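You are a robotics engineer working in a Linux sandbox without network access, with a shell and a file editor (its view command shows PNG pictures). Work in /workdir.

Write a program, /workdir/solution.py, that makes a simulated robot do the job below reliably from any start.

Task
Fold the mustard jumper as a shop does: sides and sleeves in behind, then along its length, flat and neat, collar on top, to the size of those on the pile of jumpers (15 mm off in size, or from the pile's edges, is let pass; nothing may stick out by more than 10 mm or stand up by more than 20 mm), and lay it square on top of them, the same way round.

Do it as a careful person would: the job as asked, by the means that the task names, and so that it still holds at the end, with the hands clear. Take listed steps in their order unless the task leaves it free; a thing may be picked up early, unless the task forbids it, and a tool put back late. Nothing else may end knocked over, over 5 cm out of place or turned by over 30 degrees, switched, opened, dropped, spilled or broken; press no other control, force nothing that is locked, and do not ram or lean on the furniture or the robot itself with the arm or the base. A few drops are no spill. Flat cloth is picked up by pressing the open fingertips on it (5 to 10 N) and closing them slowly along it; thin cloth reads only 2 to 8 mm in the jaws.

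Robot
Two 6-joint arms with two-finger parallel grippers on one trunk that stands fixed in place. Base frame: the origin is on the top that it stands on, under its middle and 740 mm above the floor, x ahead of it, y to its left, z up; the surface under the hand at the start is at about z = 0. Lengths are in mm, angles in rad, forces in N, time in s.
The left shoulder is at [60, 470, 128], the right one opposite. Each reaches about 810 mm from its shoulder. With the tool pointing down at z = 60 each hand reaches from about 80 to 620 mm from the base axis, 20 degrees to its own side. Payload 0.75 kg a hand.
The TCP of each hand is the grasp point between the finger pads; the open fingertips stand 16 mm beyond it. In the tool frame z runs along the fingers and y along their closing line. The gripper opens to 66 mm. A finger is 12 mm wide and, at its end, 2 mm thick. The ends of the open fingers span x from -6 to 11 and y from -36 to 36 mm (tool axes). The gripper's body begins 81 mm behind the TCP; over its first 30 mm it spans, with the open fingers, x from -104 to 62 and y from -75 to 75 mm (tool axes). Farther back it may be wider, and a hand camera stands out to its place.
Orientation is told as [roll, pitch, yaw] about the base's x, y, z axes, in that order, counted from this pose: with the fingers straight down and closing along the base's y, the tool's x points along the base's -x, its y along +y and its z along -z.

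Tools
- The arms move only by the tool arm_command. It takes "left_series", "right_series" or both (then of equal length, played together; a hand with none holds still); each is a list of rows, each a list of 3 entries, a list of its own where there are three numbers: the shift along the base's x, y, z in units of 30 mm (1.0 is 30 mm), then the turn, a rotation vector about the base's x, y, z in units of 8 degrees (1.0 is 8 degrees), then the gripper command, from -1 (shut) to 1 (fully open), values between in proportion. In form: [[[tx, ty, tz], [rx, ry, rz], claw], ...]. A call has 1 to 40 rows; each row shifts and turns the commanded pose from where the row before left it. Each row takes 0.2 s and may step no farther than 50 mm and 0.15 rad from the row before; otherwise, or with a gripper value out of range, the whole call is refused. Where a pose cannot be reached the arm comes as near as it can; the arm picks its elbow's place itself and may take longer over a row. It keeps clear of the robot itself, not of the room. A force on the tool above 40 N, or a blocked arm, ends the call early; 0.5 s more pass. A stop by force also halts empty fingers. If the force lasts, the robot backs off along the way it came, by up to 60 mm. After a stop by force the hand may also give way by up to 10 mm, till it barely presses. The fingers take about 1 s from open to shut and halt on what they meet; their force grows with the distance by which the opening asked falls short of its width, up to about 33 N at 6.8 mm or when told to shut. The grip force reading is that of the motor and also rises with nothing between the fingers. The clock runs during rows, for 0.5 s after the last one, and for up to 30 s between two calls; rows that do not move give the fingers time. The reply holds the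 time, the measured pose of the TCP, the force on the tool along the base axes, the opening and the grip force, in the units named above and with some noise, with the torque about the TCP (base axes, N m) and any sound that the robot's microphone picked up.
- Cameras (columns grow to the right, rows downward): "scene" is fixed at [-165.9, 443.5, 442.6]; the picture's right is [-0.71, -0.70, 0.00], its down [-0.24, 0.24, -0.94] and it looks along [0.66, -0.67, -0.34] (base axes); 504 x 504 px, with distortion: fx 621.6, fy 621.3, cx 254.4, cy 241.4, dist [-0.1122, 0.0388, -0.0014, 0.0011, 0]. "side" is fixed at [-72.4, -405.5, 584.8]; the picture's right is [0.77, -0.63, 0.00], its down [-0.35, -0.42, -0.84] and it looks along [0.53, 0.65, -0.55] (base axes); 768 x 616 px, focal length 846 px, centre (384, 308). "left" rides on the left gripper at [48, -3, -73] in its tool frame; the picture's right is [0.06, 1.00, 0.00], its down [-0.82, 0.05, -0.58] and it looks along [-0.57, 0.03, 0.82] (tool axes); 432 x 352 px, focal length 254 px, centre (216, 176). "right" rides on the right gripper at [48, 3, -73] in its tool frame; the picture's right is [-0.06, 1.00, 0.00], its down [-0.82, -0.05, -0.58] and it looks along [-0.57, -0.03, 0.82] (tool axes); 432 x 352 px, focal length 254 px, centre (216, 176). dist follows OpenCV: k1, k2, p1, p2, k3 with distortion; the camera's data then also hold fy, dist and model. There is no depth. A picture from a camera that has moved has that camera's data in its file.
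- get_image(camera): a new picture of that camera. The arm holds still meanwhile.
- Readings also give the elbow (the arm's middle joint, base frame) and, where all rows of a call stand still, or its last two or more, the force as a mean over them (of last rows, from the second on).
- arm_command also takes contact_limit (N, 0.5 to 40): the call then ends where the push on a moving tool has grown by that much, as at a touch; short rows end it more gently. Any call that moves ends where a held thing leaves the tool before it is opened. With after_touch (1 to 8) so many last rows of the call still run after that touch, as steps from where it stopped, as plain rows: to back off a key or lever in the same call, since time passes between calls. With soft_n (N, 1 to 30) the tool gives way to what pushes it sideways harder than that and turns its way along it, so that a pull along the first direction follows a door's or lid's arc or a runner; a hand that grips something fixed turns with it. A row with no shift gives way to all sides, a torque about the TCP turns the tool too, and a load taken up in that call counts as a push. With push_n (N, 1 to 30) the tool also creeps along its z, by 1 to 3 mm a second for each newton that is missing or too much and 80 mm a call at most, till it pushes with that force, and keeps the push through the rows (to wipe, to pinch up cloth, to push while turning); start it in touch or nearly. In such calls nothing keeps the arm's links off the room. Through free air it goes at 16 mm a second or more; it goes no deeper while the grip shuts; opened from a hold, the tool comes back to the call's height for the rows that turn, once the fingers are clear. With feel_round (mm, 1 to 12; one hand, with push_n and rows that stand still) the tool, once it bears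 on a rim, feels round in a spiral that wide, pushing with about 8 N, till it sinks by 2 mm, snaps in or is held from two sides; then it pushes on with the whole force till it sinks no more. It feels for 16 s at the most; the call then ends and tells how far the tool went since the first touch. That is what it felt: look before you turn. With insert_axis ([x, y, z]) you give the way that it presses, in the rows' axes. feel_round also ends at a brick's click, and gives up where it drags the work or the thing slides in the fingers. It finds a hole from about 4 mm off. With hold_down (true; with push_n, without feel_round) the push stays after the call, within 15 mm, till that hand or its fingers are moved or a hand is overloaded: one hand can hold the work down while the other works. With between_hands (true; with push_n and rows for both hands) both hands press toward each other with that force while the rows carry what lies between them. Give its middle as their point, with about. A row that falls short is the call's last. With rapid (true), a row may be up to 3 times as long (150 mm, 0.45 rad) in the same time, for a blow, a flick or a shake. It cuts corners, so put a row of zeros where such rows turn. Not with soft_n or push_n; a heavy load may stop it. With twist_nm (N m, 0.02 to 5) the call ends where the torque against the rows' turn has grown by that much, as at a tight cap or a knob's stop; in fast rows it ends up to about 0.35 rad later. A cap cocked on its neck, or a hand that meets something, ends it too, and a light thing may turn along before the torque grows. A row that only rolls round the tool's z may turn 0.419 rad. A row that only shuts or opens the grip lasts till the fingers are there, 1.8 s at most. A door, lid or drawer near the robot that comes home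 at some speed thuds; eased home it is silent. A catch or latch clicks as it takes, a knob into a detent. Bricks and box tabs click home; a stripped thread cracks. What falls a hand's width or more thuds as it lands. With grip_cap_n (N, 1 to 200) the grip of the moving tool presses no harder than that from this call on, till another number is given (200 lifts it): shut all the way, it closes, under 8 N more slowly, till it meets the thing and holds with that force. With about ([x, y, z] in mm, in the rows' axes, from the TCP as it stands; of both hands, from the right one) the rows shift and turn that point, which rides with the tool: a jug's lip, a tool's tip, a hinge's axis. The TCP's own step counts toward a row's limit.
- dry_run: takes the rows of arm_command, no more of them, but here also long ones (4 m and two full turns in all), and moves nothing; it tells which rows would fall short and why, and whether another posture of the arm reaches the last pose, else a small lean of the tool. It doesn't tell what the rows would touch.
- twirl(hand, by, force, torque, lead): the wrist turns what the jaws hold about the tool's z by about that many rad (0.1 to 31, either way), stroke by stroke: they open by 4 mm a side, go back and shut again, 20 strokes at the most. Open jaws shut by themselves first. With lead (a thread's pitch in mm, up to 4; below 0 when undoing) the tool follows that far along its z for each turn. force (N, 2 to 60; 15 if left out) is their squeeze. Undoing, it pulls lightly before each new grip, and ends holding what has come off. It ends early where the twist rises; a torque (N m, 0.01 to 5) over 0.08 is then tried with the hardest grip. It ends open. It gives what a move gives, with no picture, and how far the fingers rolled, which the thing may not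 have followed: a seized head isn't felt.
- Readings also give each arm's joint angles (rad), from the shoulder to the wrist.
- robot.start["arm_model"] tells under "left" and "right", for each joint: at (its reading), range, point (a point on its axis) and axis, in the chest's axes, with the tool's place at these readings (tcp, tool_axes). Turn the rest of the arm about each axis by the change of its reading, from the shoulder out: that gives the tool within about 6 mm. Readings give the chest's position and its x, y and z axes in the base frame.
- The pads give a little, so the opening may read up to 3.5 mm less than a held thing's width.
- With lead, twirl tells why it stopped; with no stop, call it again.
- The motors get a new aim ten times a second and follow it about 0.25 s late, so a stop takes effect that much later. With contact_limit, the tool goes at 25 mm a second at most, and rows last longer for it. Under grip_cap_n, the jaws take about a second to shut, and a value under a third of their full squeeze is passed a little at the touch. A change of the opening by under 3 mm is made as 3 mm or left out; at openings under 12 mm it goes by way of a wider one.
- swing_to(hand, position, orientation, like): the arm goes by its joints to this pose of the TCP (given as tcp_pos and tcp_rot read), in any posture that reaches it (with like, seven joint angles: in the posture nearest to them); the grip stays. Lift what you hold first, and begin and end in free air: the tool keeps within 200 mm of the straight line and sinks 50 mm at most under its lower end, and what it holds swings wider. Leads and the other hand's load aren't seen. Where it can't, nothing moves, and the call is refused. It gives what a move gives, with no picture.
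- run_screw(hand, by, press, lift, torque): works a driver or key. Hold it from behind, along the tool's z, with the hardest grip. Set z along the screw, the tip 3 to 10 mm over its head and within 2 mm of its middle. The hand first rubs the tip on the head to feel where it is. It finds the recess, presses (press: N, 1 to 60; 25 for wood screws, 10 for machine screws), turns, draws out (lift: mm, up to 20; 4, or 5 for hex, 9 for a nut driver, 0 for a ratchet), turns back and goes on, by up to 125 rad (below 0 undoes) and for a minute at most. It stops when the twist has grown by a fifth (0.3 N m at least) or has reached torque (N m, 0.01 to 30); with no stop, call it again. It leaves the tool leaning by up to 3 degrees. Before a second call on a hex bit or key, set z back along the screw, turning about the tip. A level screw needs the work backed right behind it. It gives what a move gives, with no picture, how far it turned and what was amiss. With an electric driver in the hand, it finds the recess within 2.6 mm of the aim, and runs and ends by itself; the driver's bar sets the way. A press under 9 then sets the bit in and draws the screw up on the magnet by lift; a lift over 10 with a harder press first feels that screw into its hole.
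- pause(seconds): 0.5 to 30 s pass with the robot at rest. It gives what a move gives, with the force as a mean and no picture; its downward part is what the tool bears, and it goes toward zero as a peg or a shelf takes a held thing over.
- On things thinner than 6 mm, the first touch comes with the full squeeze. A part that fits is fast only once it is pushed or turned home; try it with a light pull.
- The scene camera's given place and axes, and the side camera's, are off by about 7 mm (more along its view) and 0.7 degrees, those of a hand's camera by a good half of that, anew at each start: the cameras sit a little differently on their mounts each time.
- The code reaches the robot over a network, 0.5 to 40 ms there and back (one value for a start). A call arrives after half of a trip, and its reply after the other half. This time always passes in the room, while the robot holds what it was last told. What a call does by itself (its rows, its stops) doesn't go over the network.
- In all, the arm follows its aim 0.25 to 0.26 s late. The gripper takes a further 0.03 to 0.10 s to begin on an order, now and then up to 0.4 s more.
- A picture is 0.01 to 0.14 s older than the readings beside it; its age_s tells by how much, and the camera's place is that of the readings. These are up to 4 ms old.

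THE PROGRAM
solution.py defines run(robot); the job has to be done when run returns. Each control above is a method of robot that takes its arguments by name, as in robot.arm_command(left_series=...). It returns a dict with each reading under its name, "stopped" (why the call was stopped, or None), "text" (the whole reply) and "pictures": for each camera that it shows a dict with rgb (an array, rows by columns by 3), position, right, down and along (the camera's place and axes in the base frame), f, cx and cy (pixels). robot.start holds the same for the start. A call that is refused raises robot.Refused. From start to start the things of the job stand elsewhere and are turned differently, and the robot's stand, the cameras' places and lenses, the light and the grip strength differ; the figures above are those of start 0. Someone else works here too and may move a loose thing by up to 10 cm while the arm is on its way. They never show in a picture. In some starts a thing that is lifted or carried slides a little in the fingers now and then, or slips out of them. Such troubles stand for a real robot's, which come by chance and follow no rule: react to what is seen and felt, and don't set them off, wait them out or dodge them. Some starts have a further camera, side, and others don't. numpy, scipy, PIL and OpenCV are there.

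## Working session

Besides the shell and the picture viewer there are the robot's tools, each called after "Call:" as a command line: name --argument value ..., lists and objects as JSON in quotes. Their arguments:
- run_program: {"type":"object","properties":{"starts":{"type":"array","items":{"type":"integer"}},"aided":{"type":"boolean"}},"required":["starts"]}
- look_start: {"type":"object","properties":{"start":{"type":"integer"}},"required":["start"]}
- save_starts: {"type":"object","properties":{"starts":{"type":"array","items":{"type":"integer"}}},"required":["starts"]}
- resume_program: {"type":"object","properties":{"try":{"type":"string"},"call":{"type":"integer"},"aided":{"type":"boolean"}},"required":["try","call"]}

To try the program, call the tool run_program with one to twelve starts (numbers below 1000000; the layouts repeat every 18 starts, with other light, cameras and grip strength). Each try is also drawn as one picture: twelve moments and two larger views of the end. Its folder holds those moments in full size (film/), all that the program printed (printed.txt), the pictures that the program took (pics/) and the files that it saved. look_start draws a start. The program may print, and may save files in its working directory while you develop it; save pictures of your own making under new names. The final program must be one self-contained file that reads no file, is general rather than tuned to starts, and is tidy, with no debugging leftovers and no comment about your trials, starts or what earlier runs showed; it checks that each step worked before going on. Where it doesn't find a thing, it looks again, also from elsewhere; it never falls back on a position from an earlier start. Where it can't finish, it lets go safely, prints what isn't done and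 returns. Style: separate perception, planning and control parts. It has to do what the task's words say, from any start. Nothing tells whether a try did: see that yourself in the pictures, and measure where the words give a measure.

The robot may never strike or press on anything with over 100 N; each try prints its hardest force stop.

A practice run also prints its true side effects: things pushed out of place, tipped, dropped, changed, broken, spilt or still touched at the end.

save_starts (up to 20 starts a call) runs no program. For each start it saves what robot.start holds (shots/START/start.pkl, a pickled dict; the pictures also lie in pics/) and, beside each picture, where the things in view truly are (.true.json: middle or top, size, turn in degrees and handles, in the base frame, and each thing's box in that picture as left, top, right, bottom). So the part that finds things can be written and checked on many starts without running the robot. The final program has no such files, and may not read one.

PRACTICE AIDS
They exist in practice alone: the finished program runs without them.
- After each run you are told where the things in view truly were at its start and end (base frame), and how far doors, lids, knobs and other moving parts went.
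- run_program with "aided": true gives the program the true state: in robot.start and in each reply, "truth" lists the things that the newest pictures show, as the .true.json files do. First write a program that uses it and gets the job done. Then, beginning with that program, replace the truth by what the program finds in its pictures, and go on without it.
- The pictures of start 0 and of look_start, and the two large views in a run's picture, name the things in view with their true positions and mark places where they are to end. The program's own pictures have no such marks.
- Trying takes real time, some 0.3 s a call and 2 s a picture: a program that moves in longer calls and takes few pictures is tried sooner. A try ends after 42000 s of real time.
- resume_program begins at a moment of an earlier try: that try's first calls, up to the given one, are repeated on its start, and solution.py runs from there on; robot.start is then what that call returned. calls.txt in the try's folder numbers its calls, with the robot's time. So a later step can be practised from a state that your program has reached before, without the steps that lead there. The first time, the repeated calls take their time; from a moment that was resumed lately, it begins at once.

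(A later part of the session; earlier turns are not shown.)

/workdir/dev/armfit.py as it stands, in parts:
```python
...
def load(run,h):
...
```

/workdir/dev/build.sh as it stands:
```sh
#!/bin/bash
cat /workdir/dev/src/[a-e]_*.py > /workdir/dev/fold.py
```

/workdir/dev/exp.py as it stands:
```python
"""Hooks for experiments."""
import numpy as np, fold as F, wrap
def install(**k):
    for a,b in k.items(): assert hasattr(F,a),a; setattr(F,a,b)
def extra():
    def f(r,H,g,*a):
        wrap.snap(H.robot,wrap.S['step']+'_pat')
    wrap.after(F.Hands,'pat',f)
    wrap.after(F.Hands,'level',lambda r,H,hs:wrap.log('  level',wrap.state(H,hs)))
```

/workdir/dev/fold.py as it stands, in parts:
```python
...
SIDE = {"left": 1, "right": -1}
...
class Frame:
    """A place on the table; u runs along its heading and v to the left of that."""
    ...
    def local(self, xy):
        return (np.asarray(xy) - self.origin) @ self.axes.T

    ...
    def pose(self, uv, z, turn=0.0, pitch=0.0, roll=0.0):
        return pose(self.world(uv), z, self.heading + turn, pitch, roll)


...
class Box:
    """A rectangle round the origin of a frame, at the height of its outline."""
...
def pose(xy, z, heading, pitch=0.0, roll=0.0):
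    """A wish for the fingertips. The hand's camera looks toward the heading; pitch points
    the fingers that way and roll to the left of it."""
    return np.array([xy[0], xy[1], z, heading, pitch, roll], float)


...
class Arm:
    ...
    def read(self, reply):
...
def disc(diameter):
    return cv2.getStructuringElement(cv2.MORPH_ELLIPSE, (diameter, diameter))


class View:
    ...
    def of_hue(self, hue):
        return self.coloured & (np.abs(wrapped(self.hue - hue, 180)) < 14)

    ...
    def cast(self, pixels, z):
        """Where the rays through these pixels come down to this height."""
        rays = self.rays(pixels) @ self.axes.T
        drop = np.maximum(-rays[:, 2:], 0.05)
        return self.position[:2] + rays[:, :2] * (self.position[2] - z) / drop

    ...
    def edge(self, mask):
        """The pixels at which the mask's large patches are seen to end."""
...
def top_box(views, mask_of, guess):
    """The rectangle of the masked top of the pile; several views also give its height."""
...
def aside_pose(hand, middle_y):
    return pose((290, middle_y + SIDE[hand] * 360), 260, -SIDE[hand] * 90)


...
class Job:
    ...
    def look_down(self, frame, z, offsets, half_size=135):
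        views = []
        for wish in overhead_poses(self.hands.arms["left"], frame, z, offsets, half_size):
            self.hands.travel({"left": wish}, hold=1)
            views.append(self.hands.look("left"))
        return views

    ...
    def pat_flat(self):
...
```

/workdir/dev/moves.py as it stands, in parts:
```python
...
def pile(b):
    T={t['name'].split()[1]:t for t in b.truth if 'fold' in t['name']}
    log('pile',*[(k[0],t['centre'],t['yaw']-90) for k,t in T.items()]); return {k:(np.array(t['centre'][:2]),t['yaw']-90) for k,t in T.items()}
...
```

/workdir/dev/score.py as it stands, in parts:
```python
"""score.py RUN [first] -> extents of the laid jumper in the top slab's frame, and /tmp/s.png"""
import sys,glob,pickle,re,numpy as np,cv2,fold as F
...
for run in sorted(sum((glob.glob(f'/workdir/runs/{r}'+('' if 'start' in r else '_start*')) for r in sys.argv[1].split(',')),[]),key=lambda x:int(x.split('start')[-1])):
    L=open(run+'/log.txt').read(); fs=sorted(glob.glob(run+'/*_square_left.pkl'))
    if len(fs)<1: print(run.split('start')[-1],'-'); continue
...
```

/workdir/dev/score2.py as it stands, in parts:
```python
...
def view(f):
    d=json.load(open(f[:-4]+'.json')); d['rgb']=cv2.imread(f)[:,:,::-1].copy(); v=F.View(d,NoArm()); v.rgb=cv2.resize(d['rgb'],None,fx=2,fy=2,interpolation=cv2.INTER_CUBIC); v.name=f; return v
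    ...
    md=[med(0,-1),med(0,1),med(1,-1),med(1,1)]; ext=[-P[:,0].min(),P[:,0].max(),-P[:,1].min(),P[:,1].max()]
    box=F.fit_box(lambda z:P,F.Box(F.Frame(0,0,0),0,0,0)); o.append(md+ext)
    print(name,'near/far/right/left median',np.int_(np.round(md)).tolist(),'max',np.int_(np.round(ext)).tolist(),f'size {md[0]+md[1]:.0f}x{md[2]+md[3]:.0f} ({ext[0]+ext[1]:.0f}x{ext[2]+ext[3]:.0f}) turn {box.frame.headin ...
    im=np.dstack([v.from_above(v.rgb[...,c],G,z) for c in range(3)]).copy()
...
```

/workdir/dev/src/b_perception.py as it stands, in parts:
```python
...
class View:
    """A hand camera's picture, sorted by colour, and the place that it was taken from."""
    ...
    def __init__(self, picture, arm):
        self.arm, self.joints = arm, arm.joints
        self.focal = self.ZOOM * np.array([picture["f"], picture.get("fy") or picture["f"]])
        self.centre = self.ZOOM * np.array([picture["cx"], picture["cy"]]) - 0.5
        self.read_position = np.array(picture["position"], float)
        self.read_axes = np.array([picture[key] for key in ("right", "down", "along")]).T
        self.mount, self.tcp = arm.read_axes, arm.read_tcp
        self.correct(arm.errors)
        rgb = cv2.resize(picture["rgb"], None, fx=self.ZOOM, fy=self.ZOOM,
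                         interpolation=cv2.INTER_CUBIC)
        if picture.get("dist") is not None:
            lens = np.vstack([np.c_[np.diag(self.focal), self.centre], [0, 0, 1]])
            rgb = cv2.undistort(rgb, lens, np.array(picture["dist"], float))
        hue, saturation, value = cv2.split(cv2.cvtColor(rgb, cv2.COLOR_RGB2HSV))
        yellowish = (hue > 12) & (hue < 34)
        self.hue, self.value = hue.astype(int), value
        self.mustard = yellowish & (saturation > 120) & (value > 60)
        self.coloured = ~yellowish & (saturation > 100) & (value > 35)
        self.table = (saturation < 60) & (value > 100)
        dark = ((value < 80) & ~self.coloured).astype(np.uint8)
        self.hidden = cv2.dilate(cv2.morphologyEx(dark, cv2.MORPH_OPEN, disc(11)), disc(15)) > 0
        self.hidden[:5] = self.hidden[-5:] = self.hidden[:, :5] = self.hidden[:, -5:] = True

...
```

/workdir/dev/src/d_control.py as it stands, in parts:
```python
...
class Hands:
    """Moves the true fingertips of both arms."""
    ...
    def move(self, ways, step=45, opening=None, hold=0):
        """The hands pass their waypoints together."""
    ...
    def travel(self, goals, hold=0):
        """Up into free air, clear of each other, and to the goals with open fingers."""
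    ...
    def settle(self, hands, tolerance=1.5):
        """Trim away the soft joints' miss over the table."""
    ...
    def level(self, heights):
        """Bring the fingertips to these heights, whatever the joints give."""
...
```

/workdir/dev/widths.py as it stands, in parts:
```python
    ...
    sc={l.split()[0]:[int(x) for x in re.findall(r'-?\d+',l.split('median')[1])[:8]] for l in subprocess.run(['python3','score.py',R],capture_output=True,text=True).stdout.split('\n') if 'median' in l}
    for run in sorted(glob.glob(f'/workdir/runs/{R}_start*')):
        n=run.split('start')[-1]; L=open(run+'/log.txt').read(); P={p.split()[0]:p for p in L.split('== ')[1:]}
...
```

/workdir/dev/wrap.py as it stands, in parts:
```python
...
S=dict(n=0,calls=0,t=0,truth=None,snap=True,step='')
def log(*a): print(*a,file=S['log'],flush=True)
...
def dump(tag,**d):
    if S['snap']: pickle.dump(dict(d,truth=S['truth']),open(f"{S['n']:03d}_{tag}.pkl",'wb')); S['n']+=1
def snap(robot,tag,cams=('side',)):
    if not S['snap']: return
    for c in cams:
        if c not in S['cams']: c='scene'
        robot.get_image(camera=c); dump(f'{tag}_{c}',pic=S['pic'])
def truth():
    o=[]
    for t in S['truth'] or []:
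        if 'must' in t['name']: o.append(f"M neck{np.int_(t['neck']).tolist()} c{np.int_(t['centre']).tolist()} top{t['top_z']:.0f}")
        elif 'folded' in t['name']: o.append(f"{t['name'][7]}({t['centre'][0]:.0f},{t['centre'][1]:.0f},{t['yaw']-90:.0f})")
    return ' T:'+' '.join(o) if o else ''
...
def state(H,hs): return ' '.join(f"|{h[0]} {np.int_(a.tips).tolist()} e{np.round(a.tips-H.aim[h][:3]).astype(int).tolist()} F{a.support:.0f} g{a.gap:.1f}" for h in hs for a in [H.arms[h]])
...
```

Call:
run_program --starts '[144,145,147,148,149,150,152,155,158,159,160,176]'

```text
start 144: the program ran to its end; ended at 410 s after 338 calls; force stops 0; side effects: none; picture: runs/032_start144/film.png
truly, at the start (base frame, mm): mustard jumper middle [367.0, 0.0, 2.0], its own corners (two of the hem, then the upper outer ends) [[468.0, 353.0, 6.0], [468.0, -353.0, 6.0], [225.0, -164.0, 1.0], [225.0, 164.0, 1.0]], the middle of its top edge [184.0, 0.0, 2.0], 100% lying open
truly, at the end (base frame, mm): mustard jumper middle [431.0, 558.0, 92.0], its own corners (two of the hem, then the upper outer ends) [[488.0, 596.0, 94.0], [478.0, 527.0, 94.0], [356.0, 587.0, 83.0], [366.0, 535.0, 83.0]], the middle of its top edge [317.0, 550.0, 78.0], 23% lying open; folded blue jumper middle [401.0, 559.0, 64.0], turned 89.0 degrees; folded red jumper middle [398.0, 560.0, 38.0], turned 89.0 degrees; folded green jumper middle [401.0, 557.0, 13.0], turned 86.0 degrees
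The jumper lies folded on the pile.

start 145: the program ran to its end; ended at 409 s after 338 calls; force stops 0; side effects: none; picture: runs/032_start145/film.png
truly, at the start (base frame, mm): mustard jumper middle [367.0, 0.0, 2.0], its own corners (two of the hem, then the upper outer ends) [[468.0, 353.0, 6.0], [468.0, -353.0, 6.0], [225.0, -164.0, 1.0], [225.0, 164.0, 1.0]], the middle of its top edge [184.0, 0.0, 2.0], 100% lying open
truly, at the end (base frame, mm): mustard jumper middle [408.0, 548.0, 92.0], its own corners (two of the hem, then the upper outer ends) [[450.0, 595.0, 90.0], [472.0, 531.0, 82.0], [325.0, 560.0, 83.0], [357.0, 499.0, 83.0]], the middle of its top edge [303.0, 510.0, 72.0], 24% lying open; folded red jumper middle [391.0, 531.0, 38.0], turned 107.0 degrees; folded green jumper middle [396.0, 530.0, 13.0], turned 104.0 degrees
The jumper lies folded on the pile.

start 147: the program ran to its end; ended at 415 s after 341 calls; force stops 0; side effects: none; picture: runs/032_start147/film.png
truly, at the start (base frame, mm): mustard jumper middle [367.0, 0.0, 2.0], its own corners (two of the hem, then the upper outer ends) [[468.0, 353.0, 6.0], [468.0, -353.0, 6.0], [225.0, -164.0, 1.0], [225.0, 164.0, 1.0]], the middle of its top edge [184.0, 0.0, 2.0], 100% lying open; folded blue jumper middle [468.0, 532.0, 64.0], turned 91.0 degrees
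truly, at the end (base frame, mm): mustard jumper middle [492.0, 526.0, 91.0], its own corners (two of the hem, then the upper outer ends) [[538.0, 551.0, 87.0], [536.0, 477.0, 90.0], [416.0, 591.0, 85.0], [426.0, 496.0, 82.0]], the middle of its top edge [382.0, 519.0, 78.0], 25% lying open; folded blue jumper middle [469.0, 528.0, 64.0], turned 89.0 degrees; folded red jumper middle [465.0, 528.0, 38.0], turned 90.0 degrees; folded green jumper middle [467.0, 526.0, 13.0], turned 86.0 degrees
The jumper lies folded on the pile.

start 148: the program ran to its end; ended at 417 s after 356 calls; force stops 0; side effects: none; picture: runs/032_start148/film.png
truly, at the start (base frame, mm): mustard jumper middle [383.0, -10.0, 2.0], its own corners (two of the hem, then the upper outer ends) [[527.0, 328.0, 6.0], [439.0, -373.0, 6.0], [222.0, -155.0, 1.0], [263.0, 171.0, 1.0]], the middle of its top edge [201.0, 13.0, 2.0], 100% lying open
truly, at the end (base frame, mm): mustard jumper middle [448.0, 566.0, 93.0], its own corners (two of the hem, then the upper outer ends) [[513.0, 593.0, 83.0], [467.0, 505.0, 101.0], [393.0, 614.0, 91.0], [353.0, 552.0, 87.0]], the middle of its top edge [349.0, 619.0, 77.0], 23% lying open; folded red jumper middle [429.0, 580.0, 38.0], turned 67.0 degrees; folded green jumper middle [433.0, 576.0, 13.0], turned 63.0 degrees
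The jumper lies folded on the pile.

start 149: the program ran to its end; ended at 420 s after 348 calls; force stops 0; side effects: none; picture: runs/032_start149/film.png
truly, at the start (base frame, mm): mustard jumper middle [417.0, -144.0, 2.0], its own corners (two of the hem, then the upper outer ends) [[506.0, 213.0, 6.0], [530.0, -493.0, 6.0], [281.0, -313.0, 1.0], [270.0, 15.0, 1.0]], the middle of its top edge [234.0, -150.0, 2.0], 100% lying open; folded blue jumper middle [425.0, 427.0, 64.0], turned 100.0 degrees; folded red jumper middle [422.0, 413.0, 38.0], turned 101.0 degrees; folded green jumper middle [429.0, 411.0, 13.0], turned 98.0 degrees
truly, at the end (base frame, mm): mustard jumper middle [444.0, 428.0, 91.0], its own corners (two of the hem, then the upper outer ends) [[489.0, 478.0, 90.0], [497.0, 395.0, 93.0], [365.0, 456.0, 83.0], [378.0, 405.0, 82.0]], the middle of its top edge [330.0, 411.0, 71.0], 24% lying open; folded blue jumper middle [426.0, 425.0, 64.0], turned 94.0 degrees; folded red jumper middle [422.0, 418.0, 38.0], turned 95.0 degrees; folded green jumper middle [427.0, 420.0, 13.0], turned 91.0 degrees
The jumper lies folded on the pile.

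start 150: the program ran to its end; ended at 404 s after 326 calls; force stops 0; side effects: none; picture: runs/032_start150/film.png
truly, at the start (base frame, mm): mustard jumper middle [367.0, -50.0, 2.0], its own corners (two of the hem, then the upper outer ends) [[468.0, 303.0, 6.0], [468.0, -403.0, 6.0], [225.0, -214.0, 1.0], [225.0, 114.0, 1.0]], the middle of its top edge [184.0, -50.0, 2.0], 100% lying open; folded blue jumper middle [336.0, 478.0, 64.0], turned 111.0 degrees; folded red jumper middle [333.0, 465.0, 38.0], turned 112.0 degrees; folded green jumper middle [340.0, 462.0, 13.0], turned 110.0 degrees
truly, at the end (base frame, mm): mustard jumper middle [369.0, 476.0, 91.0], its own corners (two of the hem, then the upper outer ends) [[407.0, 516.0, 91.0], [419.0, 462.0, 84.0], [312.0, 492.0, 81.0], [319.0, 413.0, 82.0]], the middle of its top edge [263.0, 438.0, 78.0], 24% lying open; folded blue jumper middle [342.0, 472.0, 64.0], turned 110.0 degrees; folded red jumper middle [339.0, 461.0, 38.0], turned 111.0 degrees; folded green jumper middle [344.0, 459.0, 13.0], turned 107.0 degrees
The jumper lies folded on the pile.

start 152: the program ran to its end; ended at 412 s after 346 calls; force stops 0; side effects: none; picture: runs/032_start152/film.png
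truly, at the start (base frame, mm): mustard jumper middle [305.0, -62.0, 2.0], its own corners (two of the hem, then the upper outer ends) [[368.0, 300.0, 6.0], [443.0, -403.0, 6.0], [182.0, -241.0, 1.0], [147.0, 86.0, 1.0]], the middle of its top edge [123.0, -82.0, 2.0], 100% lying open; folded blue jumper middle [333.0, 529.0, 64.0], turned 81.0 degrees; folded red jumper middle [325.0, 530.0, 38.0], turned 82.0 degrees; folded green jumper middle [331.0, 524.0, 13.0], turned 79.0 degrees
truly, at the end (base frame, mm): mustard jumper middle [356.0, 522.0, 91.0], its own corners (two of the hem, then the upper outer ends) [[416.0, 543.0, 84.0], [408.0, 455.0, 90.0], [278.0, 589.0, 82.0], [278.0, 487.0, 83.0]], the middle of its top edge [243.0, 531.0, 70.0], 24% lying open; folded blue jumper middle [341.0, 525.0, 64.0], turned 86.0 degrees; folded red jumper middle [334.0, 524.0, 38.0], turned 87.0 degrees; folded green jumper middle [339.0, 522.0, 13.0], turned 83.0 degrees
The jumper lies folded on the pile.

start 155: the program ran to its end; ended at 434 s after 360 calls; force stops 0; side effects: none; picture: runs/032_start155/film.png
truly, at the start (base frame, mm): mustard jumper middle [402.0, -8.0, 2.0], its own corners (two of the hem, then the upper outer ends) [[506.0, 344.0, 6.0], [500.0, -362.0, 6.0], [259.0, -171.0, 1.0], [262.0, 157.0, 1.0]], the middle of its top edge [219.0, -6.0, 2.0], 100% lying open; folded blue jumper middle [428.0, 588.0, 64.0], turned 109.0 degrees; folded red jumper middle [425.0, 575.0, 38.0], turned 110.0 degrees; folded green jumper middle [433.0, 571.0, 13.0], turned 107.0 degrees
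truly, at the end (base frame, mm): mustard jumper middle [460.0, 589.0, 92.0], its own corners (two of the hem, then the upper outer ends) [[492.0, 644.0, 92.0], [522.0, 567.0, 87.0], [374.0, 603.0, 84.0], [414.0, 550.0, 82.0]], the middle of its top edge [354.0, 552.0, 79.0], 24% lying open; folded blue jumper middle [428.0, 583.0, 64.0], turned 105.0 degrees; folded red jumper middle [425.0, 570.0, 38.0], turned 106.0 degrees; folded green jumper middle [430.0, 568.0, 13.0], turned 103.0 degrees
The jumper lies folded on the pile.

start 158: the program ran to its end; ended at 387 s after 324 calls; force stops 0; side effects: none; picture: runs/032_start158/film.png
truly, at the start (base frame, mm): mustard jumper middle [342.0, -170.0, 2.0], its own corners (two of the hem, then the upper outer ends) [[507.0, 158.0, 6.0], [375.0, -536.0, 6.0], [172.0, -305.0, 1.0], [234.0, 18.0, 1.0]], the middle of its top edge [162.0, -136.0, 2.0], 100% lying open; folded blue jumper middle [394.0, 413.0, 64.0], turned 95.0 degrees; folded red jumper middle [390.0, 405.0, 38.0], turned 96.0 degrees; folded green jumper middle [397.0, 403.0, 13.0], turned 93.0 degrees
truly, at the end (base frame, mm): mustard jumper middle [414.0, 420.0, 91.0], its own corners (two of the hem, then the upper outer ends) [[465.0, 451.0, 94.0], [470.0, 377.0, 83.0], [350.0, 447.0, 82.0], [329.0, 374.0, 83.0]], the middle of its top edge [301.0, 416.0, 74.0], 24% lying open; folded blue jumper middle [397.0, 420.0, 64.0], turned 95.0 degrees; folded red jumper middle [394.0, 412.0, 38.0], turned 96.0 degrees; folded green jumper middle [400.0, 412.0, 13.0], turned 93.0 degrees
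The jumper lies folded on the pile.

start 159: the program ran to its end; ended at 411 s after 334 calls; force stops 0; side effects: none; picture: runs/032_start159/film.png
truly, at the start (base frame, mm): mustard jumper middle [320.0, -56.0, 2.0], its own corners (two of the hem, then the upper outer ends) [[413.0, 299.0, 6.0], [429.0, -407.0, 6.0], [182.0, -223.0, 1.0], [175.0, 105.0, 1.0]], the middle of its top edge [137.0, -60.0, 2.0], 100% lying open
truly, at the end (base frame, mm): mustard jumper middle [397.0, 537.0, 92.0], its own corners (two of the hem, then the upper outer ends) [[462.0, 544.0, 97.0], [433.0, 489.0, 83.0], [370.0, 583.0, 83.0], [310.0, 536.0, 86.0]], the middle of its top edge [303.0, 593.0, 77.0], 23% lying open; folded blue jumper middle [380.0, 545.0, 64.0], turned 66.0 degrees; folded red jumper middle [380.0, 549.0, 38.0], turned 68.0 degrees; folded green jumper middle [385.0, 544.0, 13.0], turned 65.0 degrees
The jumper lies folded on the pile.

start 160: the program ran to its end; ended at 405 s after 340 calls; force stops 0; side effects: none; picture: runs/032_start160/film.png
truly, at the start (base frame, mm): mustard jumper middle [441.0, 10.0, 2.0], its own corners (two of the hem, then the upper outer ends) [[536.0, 365.0, 6.0], [548.0, -341.0, 6.0], [302.0, -157.0, 1.0], [297.0, 172.0, 1.0]], the middle of its top edge [258.0, 7.0, 2.0], 100% lying open
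truly, at the end (base frame, mm): mustard jumper middle [479.0, 594.0, 93.0], its own corners (two of the hem, then the upper outer ends) [[543.0, 602.0, 97.0], [507.0, 543.0, 99.0], [423.0, 639.0, 91.0], [400.0, 595.0, 91.0]], the middle of its top edge [376.0, 640.0, 78.0], 22% lying open; folded blue jumper middle [452.0, 602.0, 64.0], turned 67.0 degrees; folded green jumper middle [457.0, 602.0, 13.0], turned 65.0 degrees
The jumper lies folded on the pile.

start 176: the program ran to its end; ended at 396 s after 330 calls; force stops 0; side effects: none; picture: runs/032_start176/film.png
truly, at the start (base frame, mm): mustard jumper middle [342.0, -170.0, 2.0], its own corners (two of the hem, then the upper outer ends) [[507.0, 158.0, 6.0], [375.0, -536.0, 6.0], [172.0, -305.0, 1.0], [234.0, 18.0, 1.0]], the middle of its top edge [162.0, -136.0, 2.0], 100% lying open; folded blue jumper middle [394.0, 413.0, 64.0], turned 95.0 degrees; folded red jumper middle [390.0, 405.0, 38.0], turned 96.0 degrees; folded green jumper middle [397.0, 403.0, 13.0], turned 93.0 degrees
truly, at the end (base frame, mm): mustard jumper middle [415.0, 420.0, 92.0], its own corners (two of the hem, then the upper outer ends) [[460.0, 467.0, 93.0], [461.0, 380.0, 92.0], [339.0, 459.0, 87.0], [351.0, 386.0, 85.0]], the middle of its top edge [302.0, 418.0, 78.0], 23% lying open; folded blue jumper middle [392.0, 416.0, 64.0], turned 93.0 degrees; folded red jumper middle [391.0, 409.0, 38.0], turned 95.0 degrees; folded green jumper middle [397.0, 410.0, 13.0], turned 92.0 degrees
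The jumper lies folded on the pile.
```

```bash
cd /workdir/dev; cat ../runs/032_start*/printed.txt | sort | uniq -c; python3 score2.py 032; cp /tmp/s.png /workdir/dev/score_032.png
```

```text
     12 The jumper lies folded on the pile.
144 near/far/right/left median [84, 94, 88, 88] max [95, 97, 89, 90] size 178x176 (192x179) turn -0.4
145 near/far/right/left median [92, 86, 91, 91] max [95, 89, 95, 94] size 178x182 (185x188) turn 2.8
147 near/far/right/left median [85, 87, 95, 101] max [96, 91, 105, 104] size 173x196 (187x209) turn 3.9
148 near/far/right/left median [87, 88, 92, 87] max [97, 90, 97, 90] size 176x180 (187x186) turn 0.7
149 near/far/right/left median [91, 88, 90, 95] max [100, 89, 91, 100] size 179x185 (189x191) turn -0.4
150 near/far/right/left median [84, 95, 101, 88] max [92, 96, 103, 94] size 180x190 (188x197) turn 3.9
152 near/far/right/left median [93, 84, 95, 100] max [101, 88, 97, 103] size 177x195 (189x200) turn -1.3
155 near/far/right/left median [78, 79, 93, 88] max [87, 81, 96, 90] size 157x181 (168x186) turn 1.5
158 near/far/right/left median [94, 86, 90, 93] max [104, 88, 99, 95] size 180x183 (191x193) turn -0.3
159 near/far/right/left median [88, 84, 84, 90] max [100, 89, 85, 92] size 172x174 (189x177) turn -1.5
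160 near/far/right/left median [84, 93, 83, 86] max [93, 95, 84, 91] size 177x169 (187x175) turn 1.5
176 near/far/right/left median [87, 92, 84, 98] max [95, 95, 86, 104] size 179x182 (191x190) turn -4.5
mean [87.3 88.1 90.5 92.2 96.2 90.6 93.8 95.4] sd [4.3 4.5 5.2 5.  4.4 4.4 6.6 5.5]
```

View /tmp/s.png

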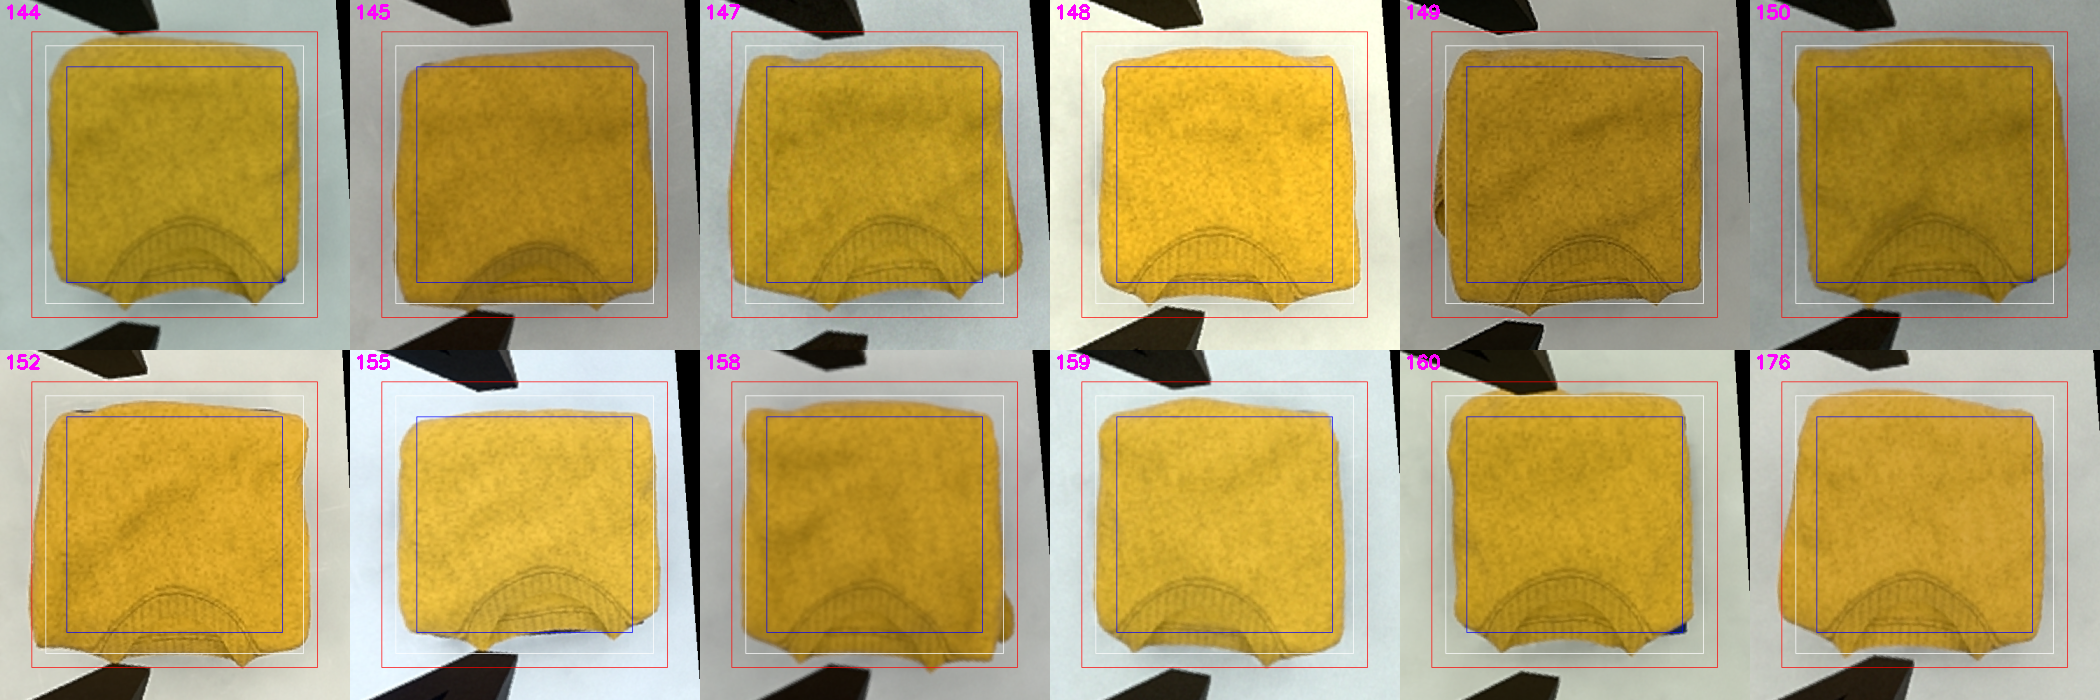

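```bash
cd /workdir/dev; python3 - <<'E'
s=open('score2.py').read()
s=s.replace('''turn {box.frame.heading:.1f}')''','''turn {box.frame.heading:.1f} slab {b.length:.0f}x{b.width:.0f} W',np.int_(prof).tolist())''')
s=s.replace('''o.append(md+ext)''','''prof=[np.ptp(P[np.abs(P[:,0]-u)<5,1]) for u in(-62,-35,0,35,62)]; o.append(md+ext+prof)''')
open('score2.py','w').write(s)
E
python3 score2.py 028,032 | sed 's/near.*size//'; ls ../runs/032_start155/pics | wc -l
```

```text
108  176x190 (189x196) turn -1.8 slab 171x166 W [179, 194, 194, 188, 183]
122  187x179 (197x182) turn -0.6 slab 179x174 W [179, 179, 179, 178, 177]
127  183x176 (194x178) turn 0.8 slab 174x169 W [165, 171, 176, 177, 177]
128  178x170 (191x178) turn 2.9 slab 172x168 W [168, 169, 169, 171, 170]
129  171x181 (183x187) turn -2.1 slab 166x162 W [181, 181, 182, 179, 174]
131  179x194 (189x199) turn -1.2 slab 165x162 W [197, 196, 194, 184, 180]
134  177x165 (188x171) turn 1.2 slab 168x163 W [165, 166, 163, 164, 168]
137  181x178 (193x186) turn 2.4 slab 171x167 W [183, 180, 180, 174, 174]
138  175x183 (190x186) turn 0.0 slab 169x165 W [178, 183, 184, 182, 184]
140  180x177 (192x189) turn -1.9 slab 173x168 W [185, 183, 177, 174, 175]
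141  178x173 (185x186) turn 4.8 slab 182x177 W [180, 178, 174, 168, 164]
142  177x171 (188x177) turn 2.9 slab 177x171 W [173, 174, 171, 168, 168]
144  178x176 (192x179) turn -0.4 slab 169x165 W [173, 176, 178, 176, 175]
145  178x182 (185x188) turn 2.8 slab 172x168 W [187, 185, 182, 175, 172]
147  173x196 (187x209) turn 3.9 slab 170x165 W [206, 205, 197, 188, 183]
148  176x180 (187x186) turn 0.7 slab 171x166 W [184, 184, 180, 176, 172]
149  179x185 (189x191) turn -0.4 slab 166x163 W [178, 189, 188, 183, 182]
150  180x190 (188x197) turn 3.9 slab 165x161 W [183, 188, 190, 186, 188]
152  177x195 (189x200) turn -1.3 slab 168x163 W [199, 197, 194, 186, 186]
155  157x181 (168x186) turn 1.5 slab 187x163 W [182, 185, 181, 181, 177]
158  180x183 (191x193) turn -0.3 slab 174x169 W [191, 186, 184, 179, 179]
159  172x174 (189x177) turn -1.5 slab 179x173 W [174, 176, 174, 168, 169]
160  177x169 (187x175) turn 1.5 slab 172x167 W [169, 167, 169, 170, 168]
176  179x182 (191x190) turn -4.5 slab 171x167 W [185, 187, 184, 176, 172]
mean [ 87.6  89.3  89.5  90.8  96.3  92.   92.9  94.  181.5 182.9 181.6 177.6
 176.2] sd [ 4.5  5.   4.4  5.6  4.4  4.8  5.4  5.9 10.   9.5  8.7  6.7  6.3]
152
```

```bash
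cd /workdir/dev; cat > /tmp/v.py <<'E'
import sys; sys.path.insert(0,'/workdir/dev')
src=open('/workdir/dev/score2.py').read().split('ims=[]')[0]; exec(src)
ims=[]
for f in sorted(glob.glob('/workdir/runs/032_start155/pics/*_left.png')):
    v=view(f); m=v.of_hue(110)
    if m.mean()>.08 and v.position[2]>300:
        b=F.top_box([v],lambda v:v.of_hue(110),F.Box(F.Frame(*v.cast(np.argwhere(m).mean(0)[None,::-1],65)[0],0),0,0,65))
        im=v.rgb.copy(); e=v.edge(cv2.morphologyEx(m.astype(np.uint8),cv2.MORPH_OPEN,F.disc(5))).astype(int)
        for x,y in e: cv2.circle(im,(x,y),2,(255,0,255),-1)
        print(f[-14:],v.position.round(),b and (round(b.length),round(b.width))); ims.append(cv2.resize(im,(432,352)))
cv2.imwrite('/tmp/s.png',np.hstack(ims[-5:])[:,:,::-1])
E
python3 /tmp/v.py
```

```text
s/026_left.png [403. 561. 449.] (178, 171)
s/028_left.png [397. 679. 386.] (172, 164)
s/030_left.png [438. 554. 385.] (179, 175)
s/276_left.png [424. 577. 389.] (178, 172)
s/297_left.png [358. 152. 366.] (169, 165)
s/300_left.png [364. 162. 367.] (188, 163)
```

View /tmp/s.png

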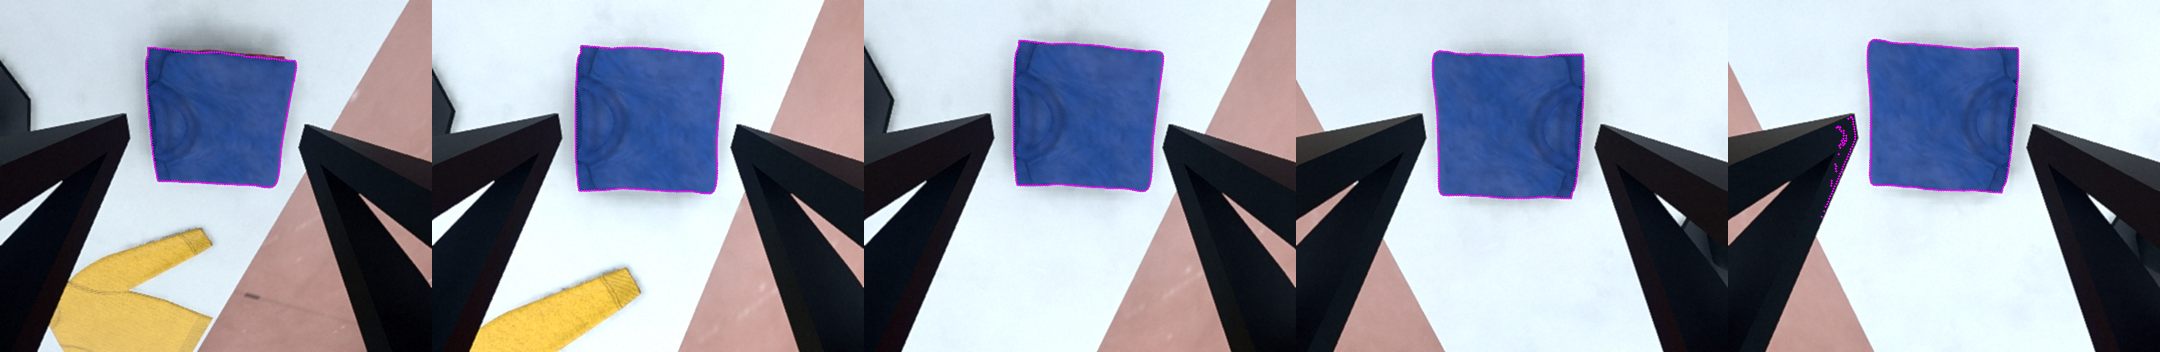

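```bash
cd /workdir/dev; cat > /tmp/v.py <<'E'
import sys; sys.path.insert(0,'/workdir/dev')
src=open('/workdir/dev/score2.py').read().split('ims=[]')[0]; exec(src)
for run in sorted(glob.glob('/workdir/runs/032_start*')+glob.glob('/workdir/runs/028_start*')):
  o=[]
  for h in F.HANDS:
    V=[view(f) for f in sorted(glob.glob(f'{run}/pics/*_{h}.png'))]
    fing=cv2.erode(np.uint8(np.max([v.value for v in V[1:8]],0)<115),F.disc(9))>0
    a=[];b=[]
    for v in V:
        c=np.ptp(v.rgb.astype(int),axis=2); m=v.of_hue(110); k=m&fing
        if k.sum()>300: a.append((k.sum(),int(np.percentile(c[k],95))))
        k=cv2.erode(np.uint8(m&~cv2.dilate(np.uint8(fing),F.disc(31)).astype(bool)),F.disc(7))>0
        if k.sum()>30000: b.append((int(np.percentile(c[k],2)),int(np.median(c[k]))))
    o+=[h[0],'finger',tuple(map(int,max(a,default=(0,0)))),'slab',min(b,default=0),min([x[1] for x in b],default=0)]
  print(run[-3:],*o)
E
python3 /tmp/v.py
```

```text
108 l finger (0, 0) slab (32, 70) 63 r finger (0, 0) slab (50, 72) 72
122 l finger (0, 0) slab (45, 61) 61 r finger (0, 0) slab (47, 64) 64
127 l finger (0, 0) slab (42, 55) 55 r finger (0, 0) slab (51, 75) 75
128 l finger (0, 0) slab (45, 52) 52 r finger (0, 0) slab (53, 64) 64
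129 l finger (0, 0) slab (30, 61) 53 r finger (0, 0) slab (53, 68) 68
131 l finger (0, 0) slab (40, 55) 55 r finger (0, 0) slab (43, 62) 62
134 l finger (0, 0) slab (36, 76) 70 r finger (0, 0) slab (58, 75) 75
137 l finger (0, 0) slab (49, 58) 58 r finger (0, 0) slab (47, 58) 58
138 l finger (0, 0) slab (42, 51) 51 r finger (0, 0) slab (51, 71) 71
140 l finger (0, 0) slab (45, 63) 63 r finger (0, 0) slab (46, 61) 61
141 l finger (883, 17) slab (54, 71) 71 r finger (1358, 25) slab (72, 94) 94
142 l finger (0, 0) slab (38, 53) 53 r finger (0, 0) slab (36, 53) 53
144 l finger (0, 0) slab (41, 76) 67 r finger (0, 0) slab (46, 68) 68
145 l finger (0, 0) slab (42, 57) 57 r finger (0, 0) slab (43, 63) 63
147 l finger (0, 0) slab (36, 71) 64 r finger (0, 0) slab (46, 69) 69
148 l finger (0, 0) slab (49, 60) 60 r finger (0, 0) slab (45, 56) 56
149 l finger (0, 0) slab (39, 54) 54 r finger (0, 0) slab (40, 58) 58
150 l finger (0, 0) slab (40, 55) 55 r finger (0, 0) slab (47, 74) 74
152 l finger (0, 0) slab (28, 64) 50 r finger (0, 0) slab (65, 81) 81
155 l finger (7440, 21) slab (28, 81) 81 r finger (8283, 25) slab (72, 99) 99
158 l finger (0, 0) slab (44, 62) 62 r finger (352, 36) slab (31, 45) 45
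159 l finger (0, 0) slab (53, 71) 71 r finger (0, 0) slab (52, 68) 68
160 l finger (0, 0) slab (44, 54) 54 r finger (0, 0) slab (44, 60) 60
176 l finger (0, 0) slab (52, 61) 61 r finger (0, 0) slab (56, 69) 69
```

```bash
cd /workdir/dev; python3 - <<'E'
p='src/b_perception.py'; s=open(p).read()
s=s.replace("(saturation > 100) & (value > 35)","(saturation > 100) & (np.ptp(rgb, axis=2) > 25)")
open(p,'w').write(s)
E
./build.sh; cat > widths2.py <<'E'
import sys,glob,re,subprocess,pickle,numpy as np,fold as F
np.set_printoptions(linewidth=220,suppress=True,precision=2)
def view(f):
    d=pickle.load(open(f,'rb')); return F.View(d['raw'],pickle.loads(d['arm']))
rows=[]
for R in sys.argv[1:]:
    sc={l.split()[0]:[int(x) for x in re.findall(r'-?\d+',l.split('median')[1])[:8]] for l in subprocess.run(['python3','score.py',R],capture_output=True,text=True).stdout.split('\n') if 'median' in l}
    for run in sorted(glob.glob(f'/workdir/runs/{R}_start*')):
        n=run.split('start')[-1]; L=open(run+'/log.txt').read(); P={p.split()[0]:p for p in L.split('== ')[1:]}
        if n not in sc or 'SETBACK' in P['side1']+P['side2']: continue
        J,_=pickle.load(open(run+'/ck_length.pk','rb')); J1,_=pickle.load(open(run+'/ck_side2.pk','rb')); J0,_=pickle.load(open(run+'/ck_side1.pk','rb')); f=J.frame; o=[]
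        for step,j,z in(('sleeveR',J0,4),('side1',J1,6),('side2',J,10)):
            w=[]
            for h in F.HANDS:
                v=view(sorted(glob.glob(f'{run}/*_{step}_{h}.pkl'))[-1]); Q=j.frame.local(v.cast(v.edge(v.mustard),z))
                def e(s,a,b):
                    k=(Q[:,0]>a)&(Q[:,0]<b)&(s*Q[:,1]>40)&(abs(Q[:,1])<220); return np.median(Q[k,1]) if k.sum()>2 else np.nan
                w.append([e(1,a,b)-e(-1,a,b) for a,b in((50,110),(110,200),(280,350))])
            o.append(np.array(w))
        s=sc[n]; W=s[2]+s[3]
        sp=[]
        for k in('side1','side2'):
            ls=P[k].split('\n'); pr=[l for l in ls if l.startswith('  press')][-1]; lv=[l for l in ls if l.startswith('  level')][-1]
            g=lambda l:np.array([eval(x) for x in re.findall(r'\|. (\[.*?\])',l)])
            sp+=list(np.abs(g(pr)-g(lv))[:,1]) if len(g(pr))==2 else [np.nan]*2
        print(R,n,'size',J.size.round(),*[np.nanmean(x,0).round() for x in o],'L-R',(o[2][0]-o[2][1]).round(),'spans',np.array(sp),'W',W)
        rows.append([J.size[1],*np.concatenate([np.nanmean(x,0) for x in o]),*sp,W])
rows=np.array(rows); rows=rows[~np.isnan(rows).any(1)]; print(len(rows)); print(rows.mean(0)); print(rows.std(0)); print(np.corrcoef(rows.T)[-1])
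E
python3 widths2.py 026 028 2>&1 | grep -v Warn
```

```text
Traceback (most recent call last):
  File "/workdir/dev/widths2.py", line 26, in <module>
    print(R,n,'size',J.size.round(),*[np.nanmean(x,0).round() for x in o],'L-R',(o[2][0]-o[2][1]).round(),'spans',np.array(sp),'W',W)
                     ^^^^^^^^^^^^
AttributeError: 'tuple' object has no attribute 'round'. Did you mean: 'count'?
```

```bash
cd /workdir/dev; sed -i 's/J.size.round()/np.round(J.size)/' widths2.py; python3 widths2.py 026 028 2>&1 | grep -v Warn | tr -d '.' | head -23; python3 widths2.py 026 028 2>&1 | tail -4
```

```text
026 100 size [170 165] [350 332 271] [268 255 215] [174 174 159] L-R [nan  3  4] spans [ nan  nan 161  86] W 190
026 101 size [171 166] [356 333 270] [268 256 219] [178 172 161] L-R [ 2  2 -3] spans [139  67 171  76] W 175
026 103 size [171 165] [348 321 274] [265 250 217] [177 174 162] L-R [ 5  3 -1] spans [139  74 152  67] W 178
026 105 size [169 164] [347 325 275] [265 248 213] [174 172 158] L-R [3 2 2] spans [144  79 162  66] W 180
026 106 size [170 165] [336 315 267] [258 246 221] [175 172 159] L-R [nan  1 nan] spans [125  75 141  79] W 174
026 107 size [169 164] [358 335 272] [271 257 223] [171 169 161] L-R [ 1  2 -2] spans [150  70 175  85] W 175
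026 91 size [169 164] [350 328 274] [270 253 215] [176 170 154] L-R [ 4  4 nan] spans [141  73 169  62] W 178
026 93 size [171 166] [343 322 273] [265 254 224] [180 179 167] L-R [3 3 1] spans [128  67 152  79] W 184
026 95 size [171 166] [340 319 274] [262 248 209] [178 179 164] L-R [nan  4  2] spans [129  68 141  65] W 185
026 96 size [171 166] [349 327 271] [266 253 223] [171 170 163] L-R [nan  3  2] spans [148  65 142  78] W 196
026 97 size [169 164] [344 324 272] [272 258 225] [167 167 165] L-R [nan  3 nan] spans [126  68 175  96] W 180
026 98 size [171 166] [352 325 275] [274 256 220] [175 173 165] L-R [ 5  4 nan] spans [136  72 172  67] W 180
028 108 size [173 168] [343 319 272] [257 245 214] [174 173 159] L-R [nan  4  5] spans [152  89 143  77] W 187
028 127 size [172 167] [349 326 271] [261 246 216] [169 167 156] L-R [nan -2  2] spans [155  83 156  85] W 175
028 128 size [170 166] [294 318 273] [260 240 212] [172 166 150] L-R [5 4 6] spans [142  85 163  81] W 166
028 129 size [175 171] [344 324 275] [263 249 212] [170 169 159] L-R [ 0 -0 nan] spans [154  82 149  62] W 180
028 131 size [175 170] [342 315 272] [255 239 208] [175 171 157] L-R [ 1  1 -3] spans [152  86 139  59] W 191
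028 134 size [174 169] [354 330 277] [268 250 212] [168 163 155] L-R [4 3 1] spans [152  86 168  61] W 164
028 137 size [173 168] [356 333 270] [263 249 211] [165 164 158] L-R [nan  4 nan] spans [153  80 172  74] W 175
028 138 size [174 169] [345 320 275] [258 243 209] [180 175 158] L-R [ 0 -0 nan] spans [143  88 140  66] W 182
028 140 size [174 169] [340 314 274] [255 241 213] [173 171 155] L-R [ 2  2 nan] spans [145  82 145  69] W 176
028 141 size [175 170] [351 327 274] [260 243 213] [173 168 157] L-R [nan  2  0] spans [148  84 157  68] W 176
028 142 size [173 168] [343 319 270] [255 239 216] [170 164 156] L-R [-1 -6 nan] spans [159  89 149  74] W 171
22
[166.94 344.67 323.58 272.71 263.26 248.36 215.69 173.33 170.3  159.1  143.64  77.82 156.05  72.55 178.55]
[ 2.04 12.36  5.91  2.26  5.6   5.78  5.04  3.94  4.21  3.96  9.72  7.91 12.56  9.19  7.18]
[-0.02  0.2  -0.2  -0.03 -0.04  0.11  0.11  0.34  0.56  0.54 -0.11 -0.31 -0.5  -0.09  1.  ]
```

```bash
cd /workdir; grep "== " runs/028_start131/log.txt | tail -5; cat >> dev/exp.py <<'E'
def measure(J,tag,below):
    H=J.hands; H.travel({'right':F.aside_pose('right',100)}); v,=J.look_down(below,J.pile_top+24+315,(0,))
    P=below.local(v.cast(v.edge(v.mustard),J.pile_top+22)); P=P[np.abs(P).max(1)<140]
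    cut=lambda k,u:(lambda c:[int(c.min()),int(c.max())] if len(c) else [])(P[np.abs(P[:,k]-u)<5,1-k])
    wrap.log('  MEASURE',tag,*[cut(0,u) for u in(-62,-35,0,35,62)],'along',*[cut(1,u) for u in(-50,0,50)],wrap.truth())
    wrap.dump('m_'+tag,pic=wrap.S['pic']); wrap.snap(H.robot,'m_'+tag)
def tuck(J,f,u,half,z,pitch=10):
    H=J.hands; at=lambda v,z:{h:f.pose((u,s*v),J.pile_top+z,-s*90,pitch) for h,s in F.SIDE.items()}
    H.travel(at(128,60)); H.move(at(128,z),step=20); H.settle(F.HANDS); H.level({h:J.pile_top+z for h in F.HANDS})
    H.move(at(half,z),step=8); H.settle(F.HANDS,2); wrap.log('  tuck',wrap.state(H,F.HANDS)); wrap.snap(H.robot,'m_tuck')
    H.move({h:[at(125,z)[h],at(130,70)[h]] for h in F.HANDS},step=20)
def watch():
    old=F.Hands.move
    def new(H,ways,step=45,**k):
        if step==25 and wrap.S['step']=='lay' and len(ways['left'])>10:
            for a,b in((0,3),(3,6),(6,8),(8,10),(10,12),(12,99)):
                old(H,{h:w[a:b] for h,w in ways.items()},step=step,**k); wrap.snap(H.robot,'w',('side','scene'))
        else: old(H,ways,step=step,**k)
    F.Hands.move=new
E
cat > solution.py <<'E'
import sys; sys.path.insert(0,'/workdir/dev')
import wrap, exp, fold as F
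def run(robot):
    exp.extra(); exp.watch()
    J=wrap.run(robot,ck='/workdir/runs/028_start131/ck_lay.pk',until='square'); f=J.pile.frame
    exp.measure(J,'laid',f)
    J.pat_flat(); exp.measure(J,'pat',f)
    exp.tuck(J,f,-30,92,15); exp.measure(J,'t92',f)
    exp.tuck(J,f,-30,82,15); exp.measure(J,'t82',f)
E
```

```text
== fetch call 268 t 301 real 2591
== lay call 295 t 331 real 2629
== square call 327 t 370 real 3332
== return call 366 t 405 real 3935
== clear call 389 t 433 real 4034
```

Call:
resume_program --try "028_start131" --call 295 --aided true

```text
start 131: the program ran to its end; ended at 466 s after 124 calls; force stops 0; side effects: fj pile was pushed out of place; picture: runs/033_start131/film.png
truly, at the start (base frame, mm): mustard jumper middle [417.0, -144.0, 2.0], its own corners (two of the hem, then the upper outer ends) [[506.0, 213.0, 6.0], [530.0, -493.0, 6.0], [281.0, -313.0, 1.0], [270.0, 15.0, 1.0]], the middle of its top edge [234.0, -150.0, 2.0], 100% lying open; folded blue jumper middle [425.0, 427.0, 64.0], turned 100.0 degrees; folded red jumper middle [422.0, 413.0, 38.0], turned 101.0 degrees; folded green jumper middle [429.0, 411.0, 13.0], turned 98.0 degrees
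truly, at the end (base frame, mm): mustard jumper middle [375.0, 166.0, 92.0], its own corners (two of the hem, then the upper outer ends) [[442.0, 170.0, 89.0], [409.0, 113.0, 82.0], [327.0, 266.0, 80.0], [300.0, 165.0, 82.0]], the middle of its top edge [268.0, 198.0, 73.0], 24% lying open; folded blue jumper middle [360.0, 171.0, 64.0], turned 68.0 degrees; folded red jumper middle [358.0, 173.0, 38.0], turned 69.0 degrees; folded green jumper middle [362.0, 166.0, 13.0], turned 66.0 degrees
```

```bash
cd /workdir; cp dev/fold_032.txt solution.py; R=$(ls -d runs/033*); echo $R; grep -E "MEAS|tuck|SETB|Error|hold" $R/log.txt | cut -c1-230; cd dev; A=0.9 python3 sheet.py 033 'w_*,m_*' 7 1960
```

```text
runs/033_start131
  hold |l [218, -89, 12] e[2, -7, 24] F9 g5.7
  hold |r [212, -190, 16] e[4, 4, 11] F12 g7.5
  hold |l [420, 196, 127] e[-5, -3, 12] F-2 g4.9 |r [386, 94, 111] e[-3, -1, -3] F-0 g6.6
  MEASURE laid [-97, 104] [-95, 104] [-94, 98] [-91, 94] [-84, 88] along [-93, 85] [-89, 89] [-90, 86]  T:M neck[269, 197, 74] c[375, 166, 93] top121 b(360,170,-22) r(358,173,-21) g(362,166,-24)
  MEASURE pat [-98, 103] [-96, 103] [-94, 98] [-90, 91] [-83, 88] along [-92, 83] [-90, 90] [-92, 85]  T:M neck[267, 196, 73] c[375, 166, 91] top116 b(360,171,-22) r(358,173,-21) g(362,166,-24)
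  tuck |l [358, 264, 94] e[-1, 0, 7] F-1 g65.9 |r [290, 95, 78] e[0, 1, -9] F1 g65.7
  MEASURE t92 [-92, 99] [-94, 102] [-92, 96] [-89, 91] [-83, 88] along [-93, 84] [-90, 91] [-91, 84]  T:M neck[267, 196, 73] c[375, 166, 91] top116 b(360,171,-22) r(358,173,-21) g(362,166,-24)
  tuck |l [356, 254, 97] e[1, -1, 10] F0 g65.9 |r [293, 104, 83] e[0, 1, -4] F-0 g65.7
  MEASURE t82 [-86, 97] [-91, 101] [-89, 96] [-89, 91] [-83, 87] along [-94, 84] [-89, 92] [-90, 85]  T:M neck[268, 198, 73] c[375, 166, 92] top117 b(360,171,-22) r(358,173,-21) g(362,166,-24)
```

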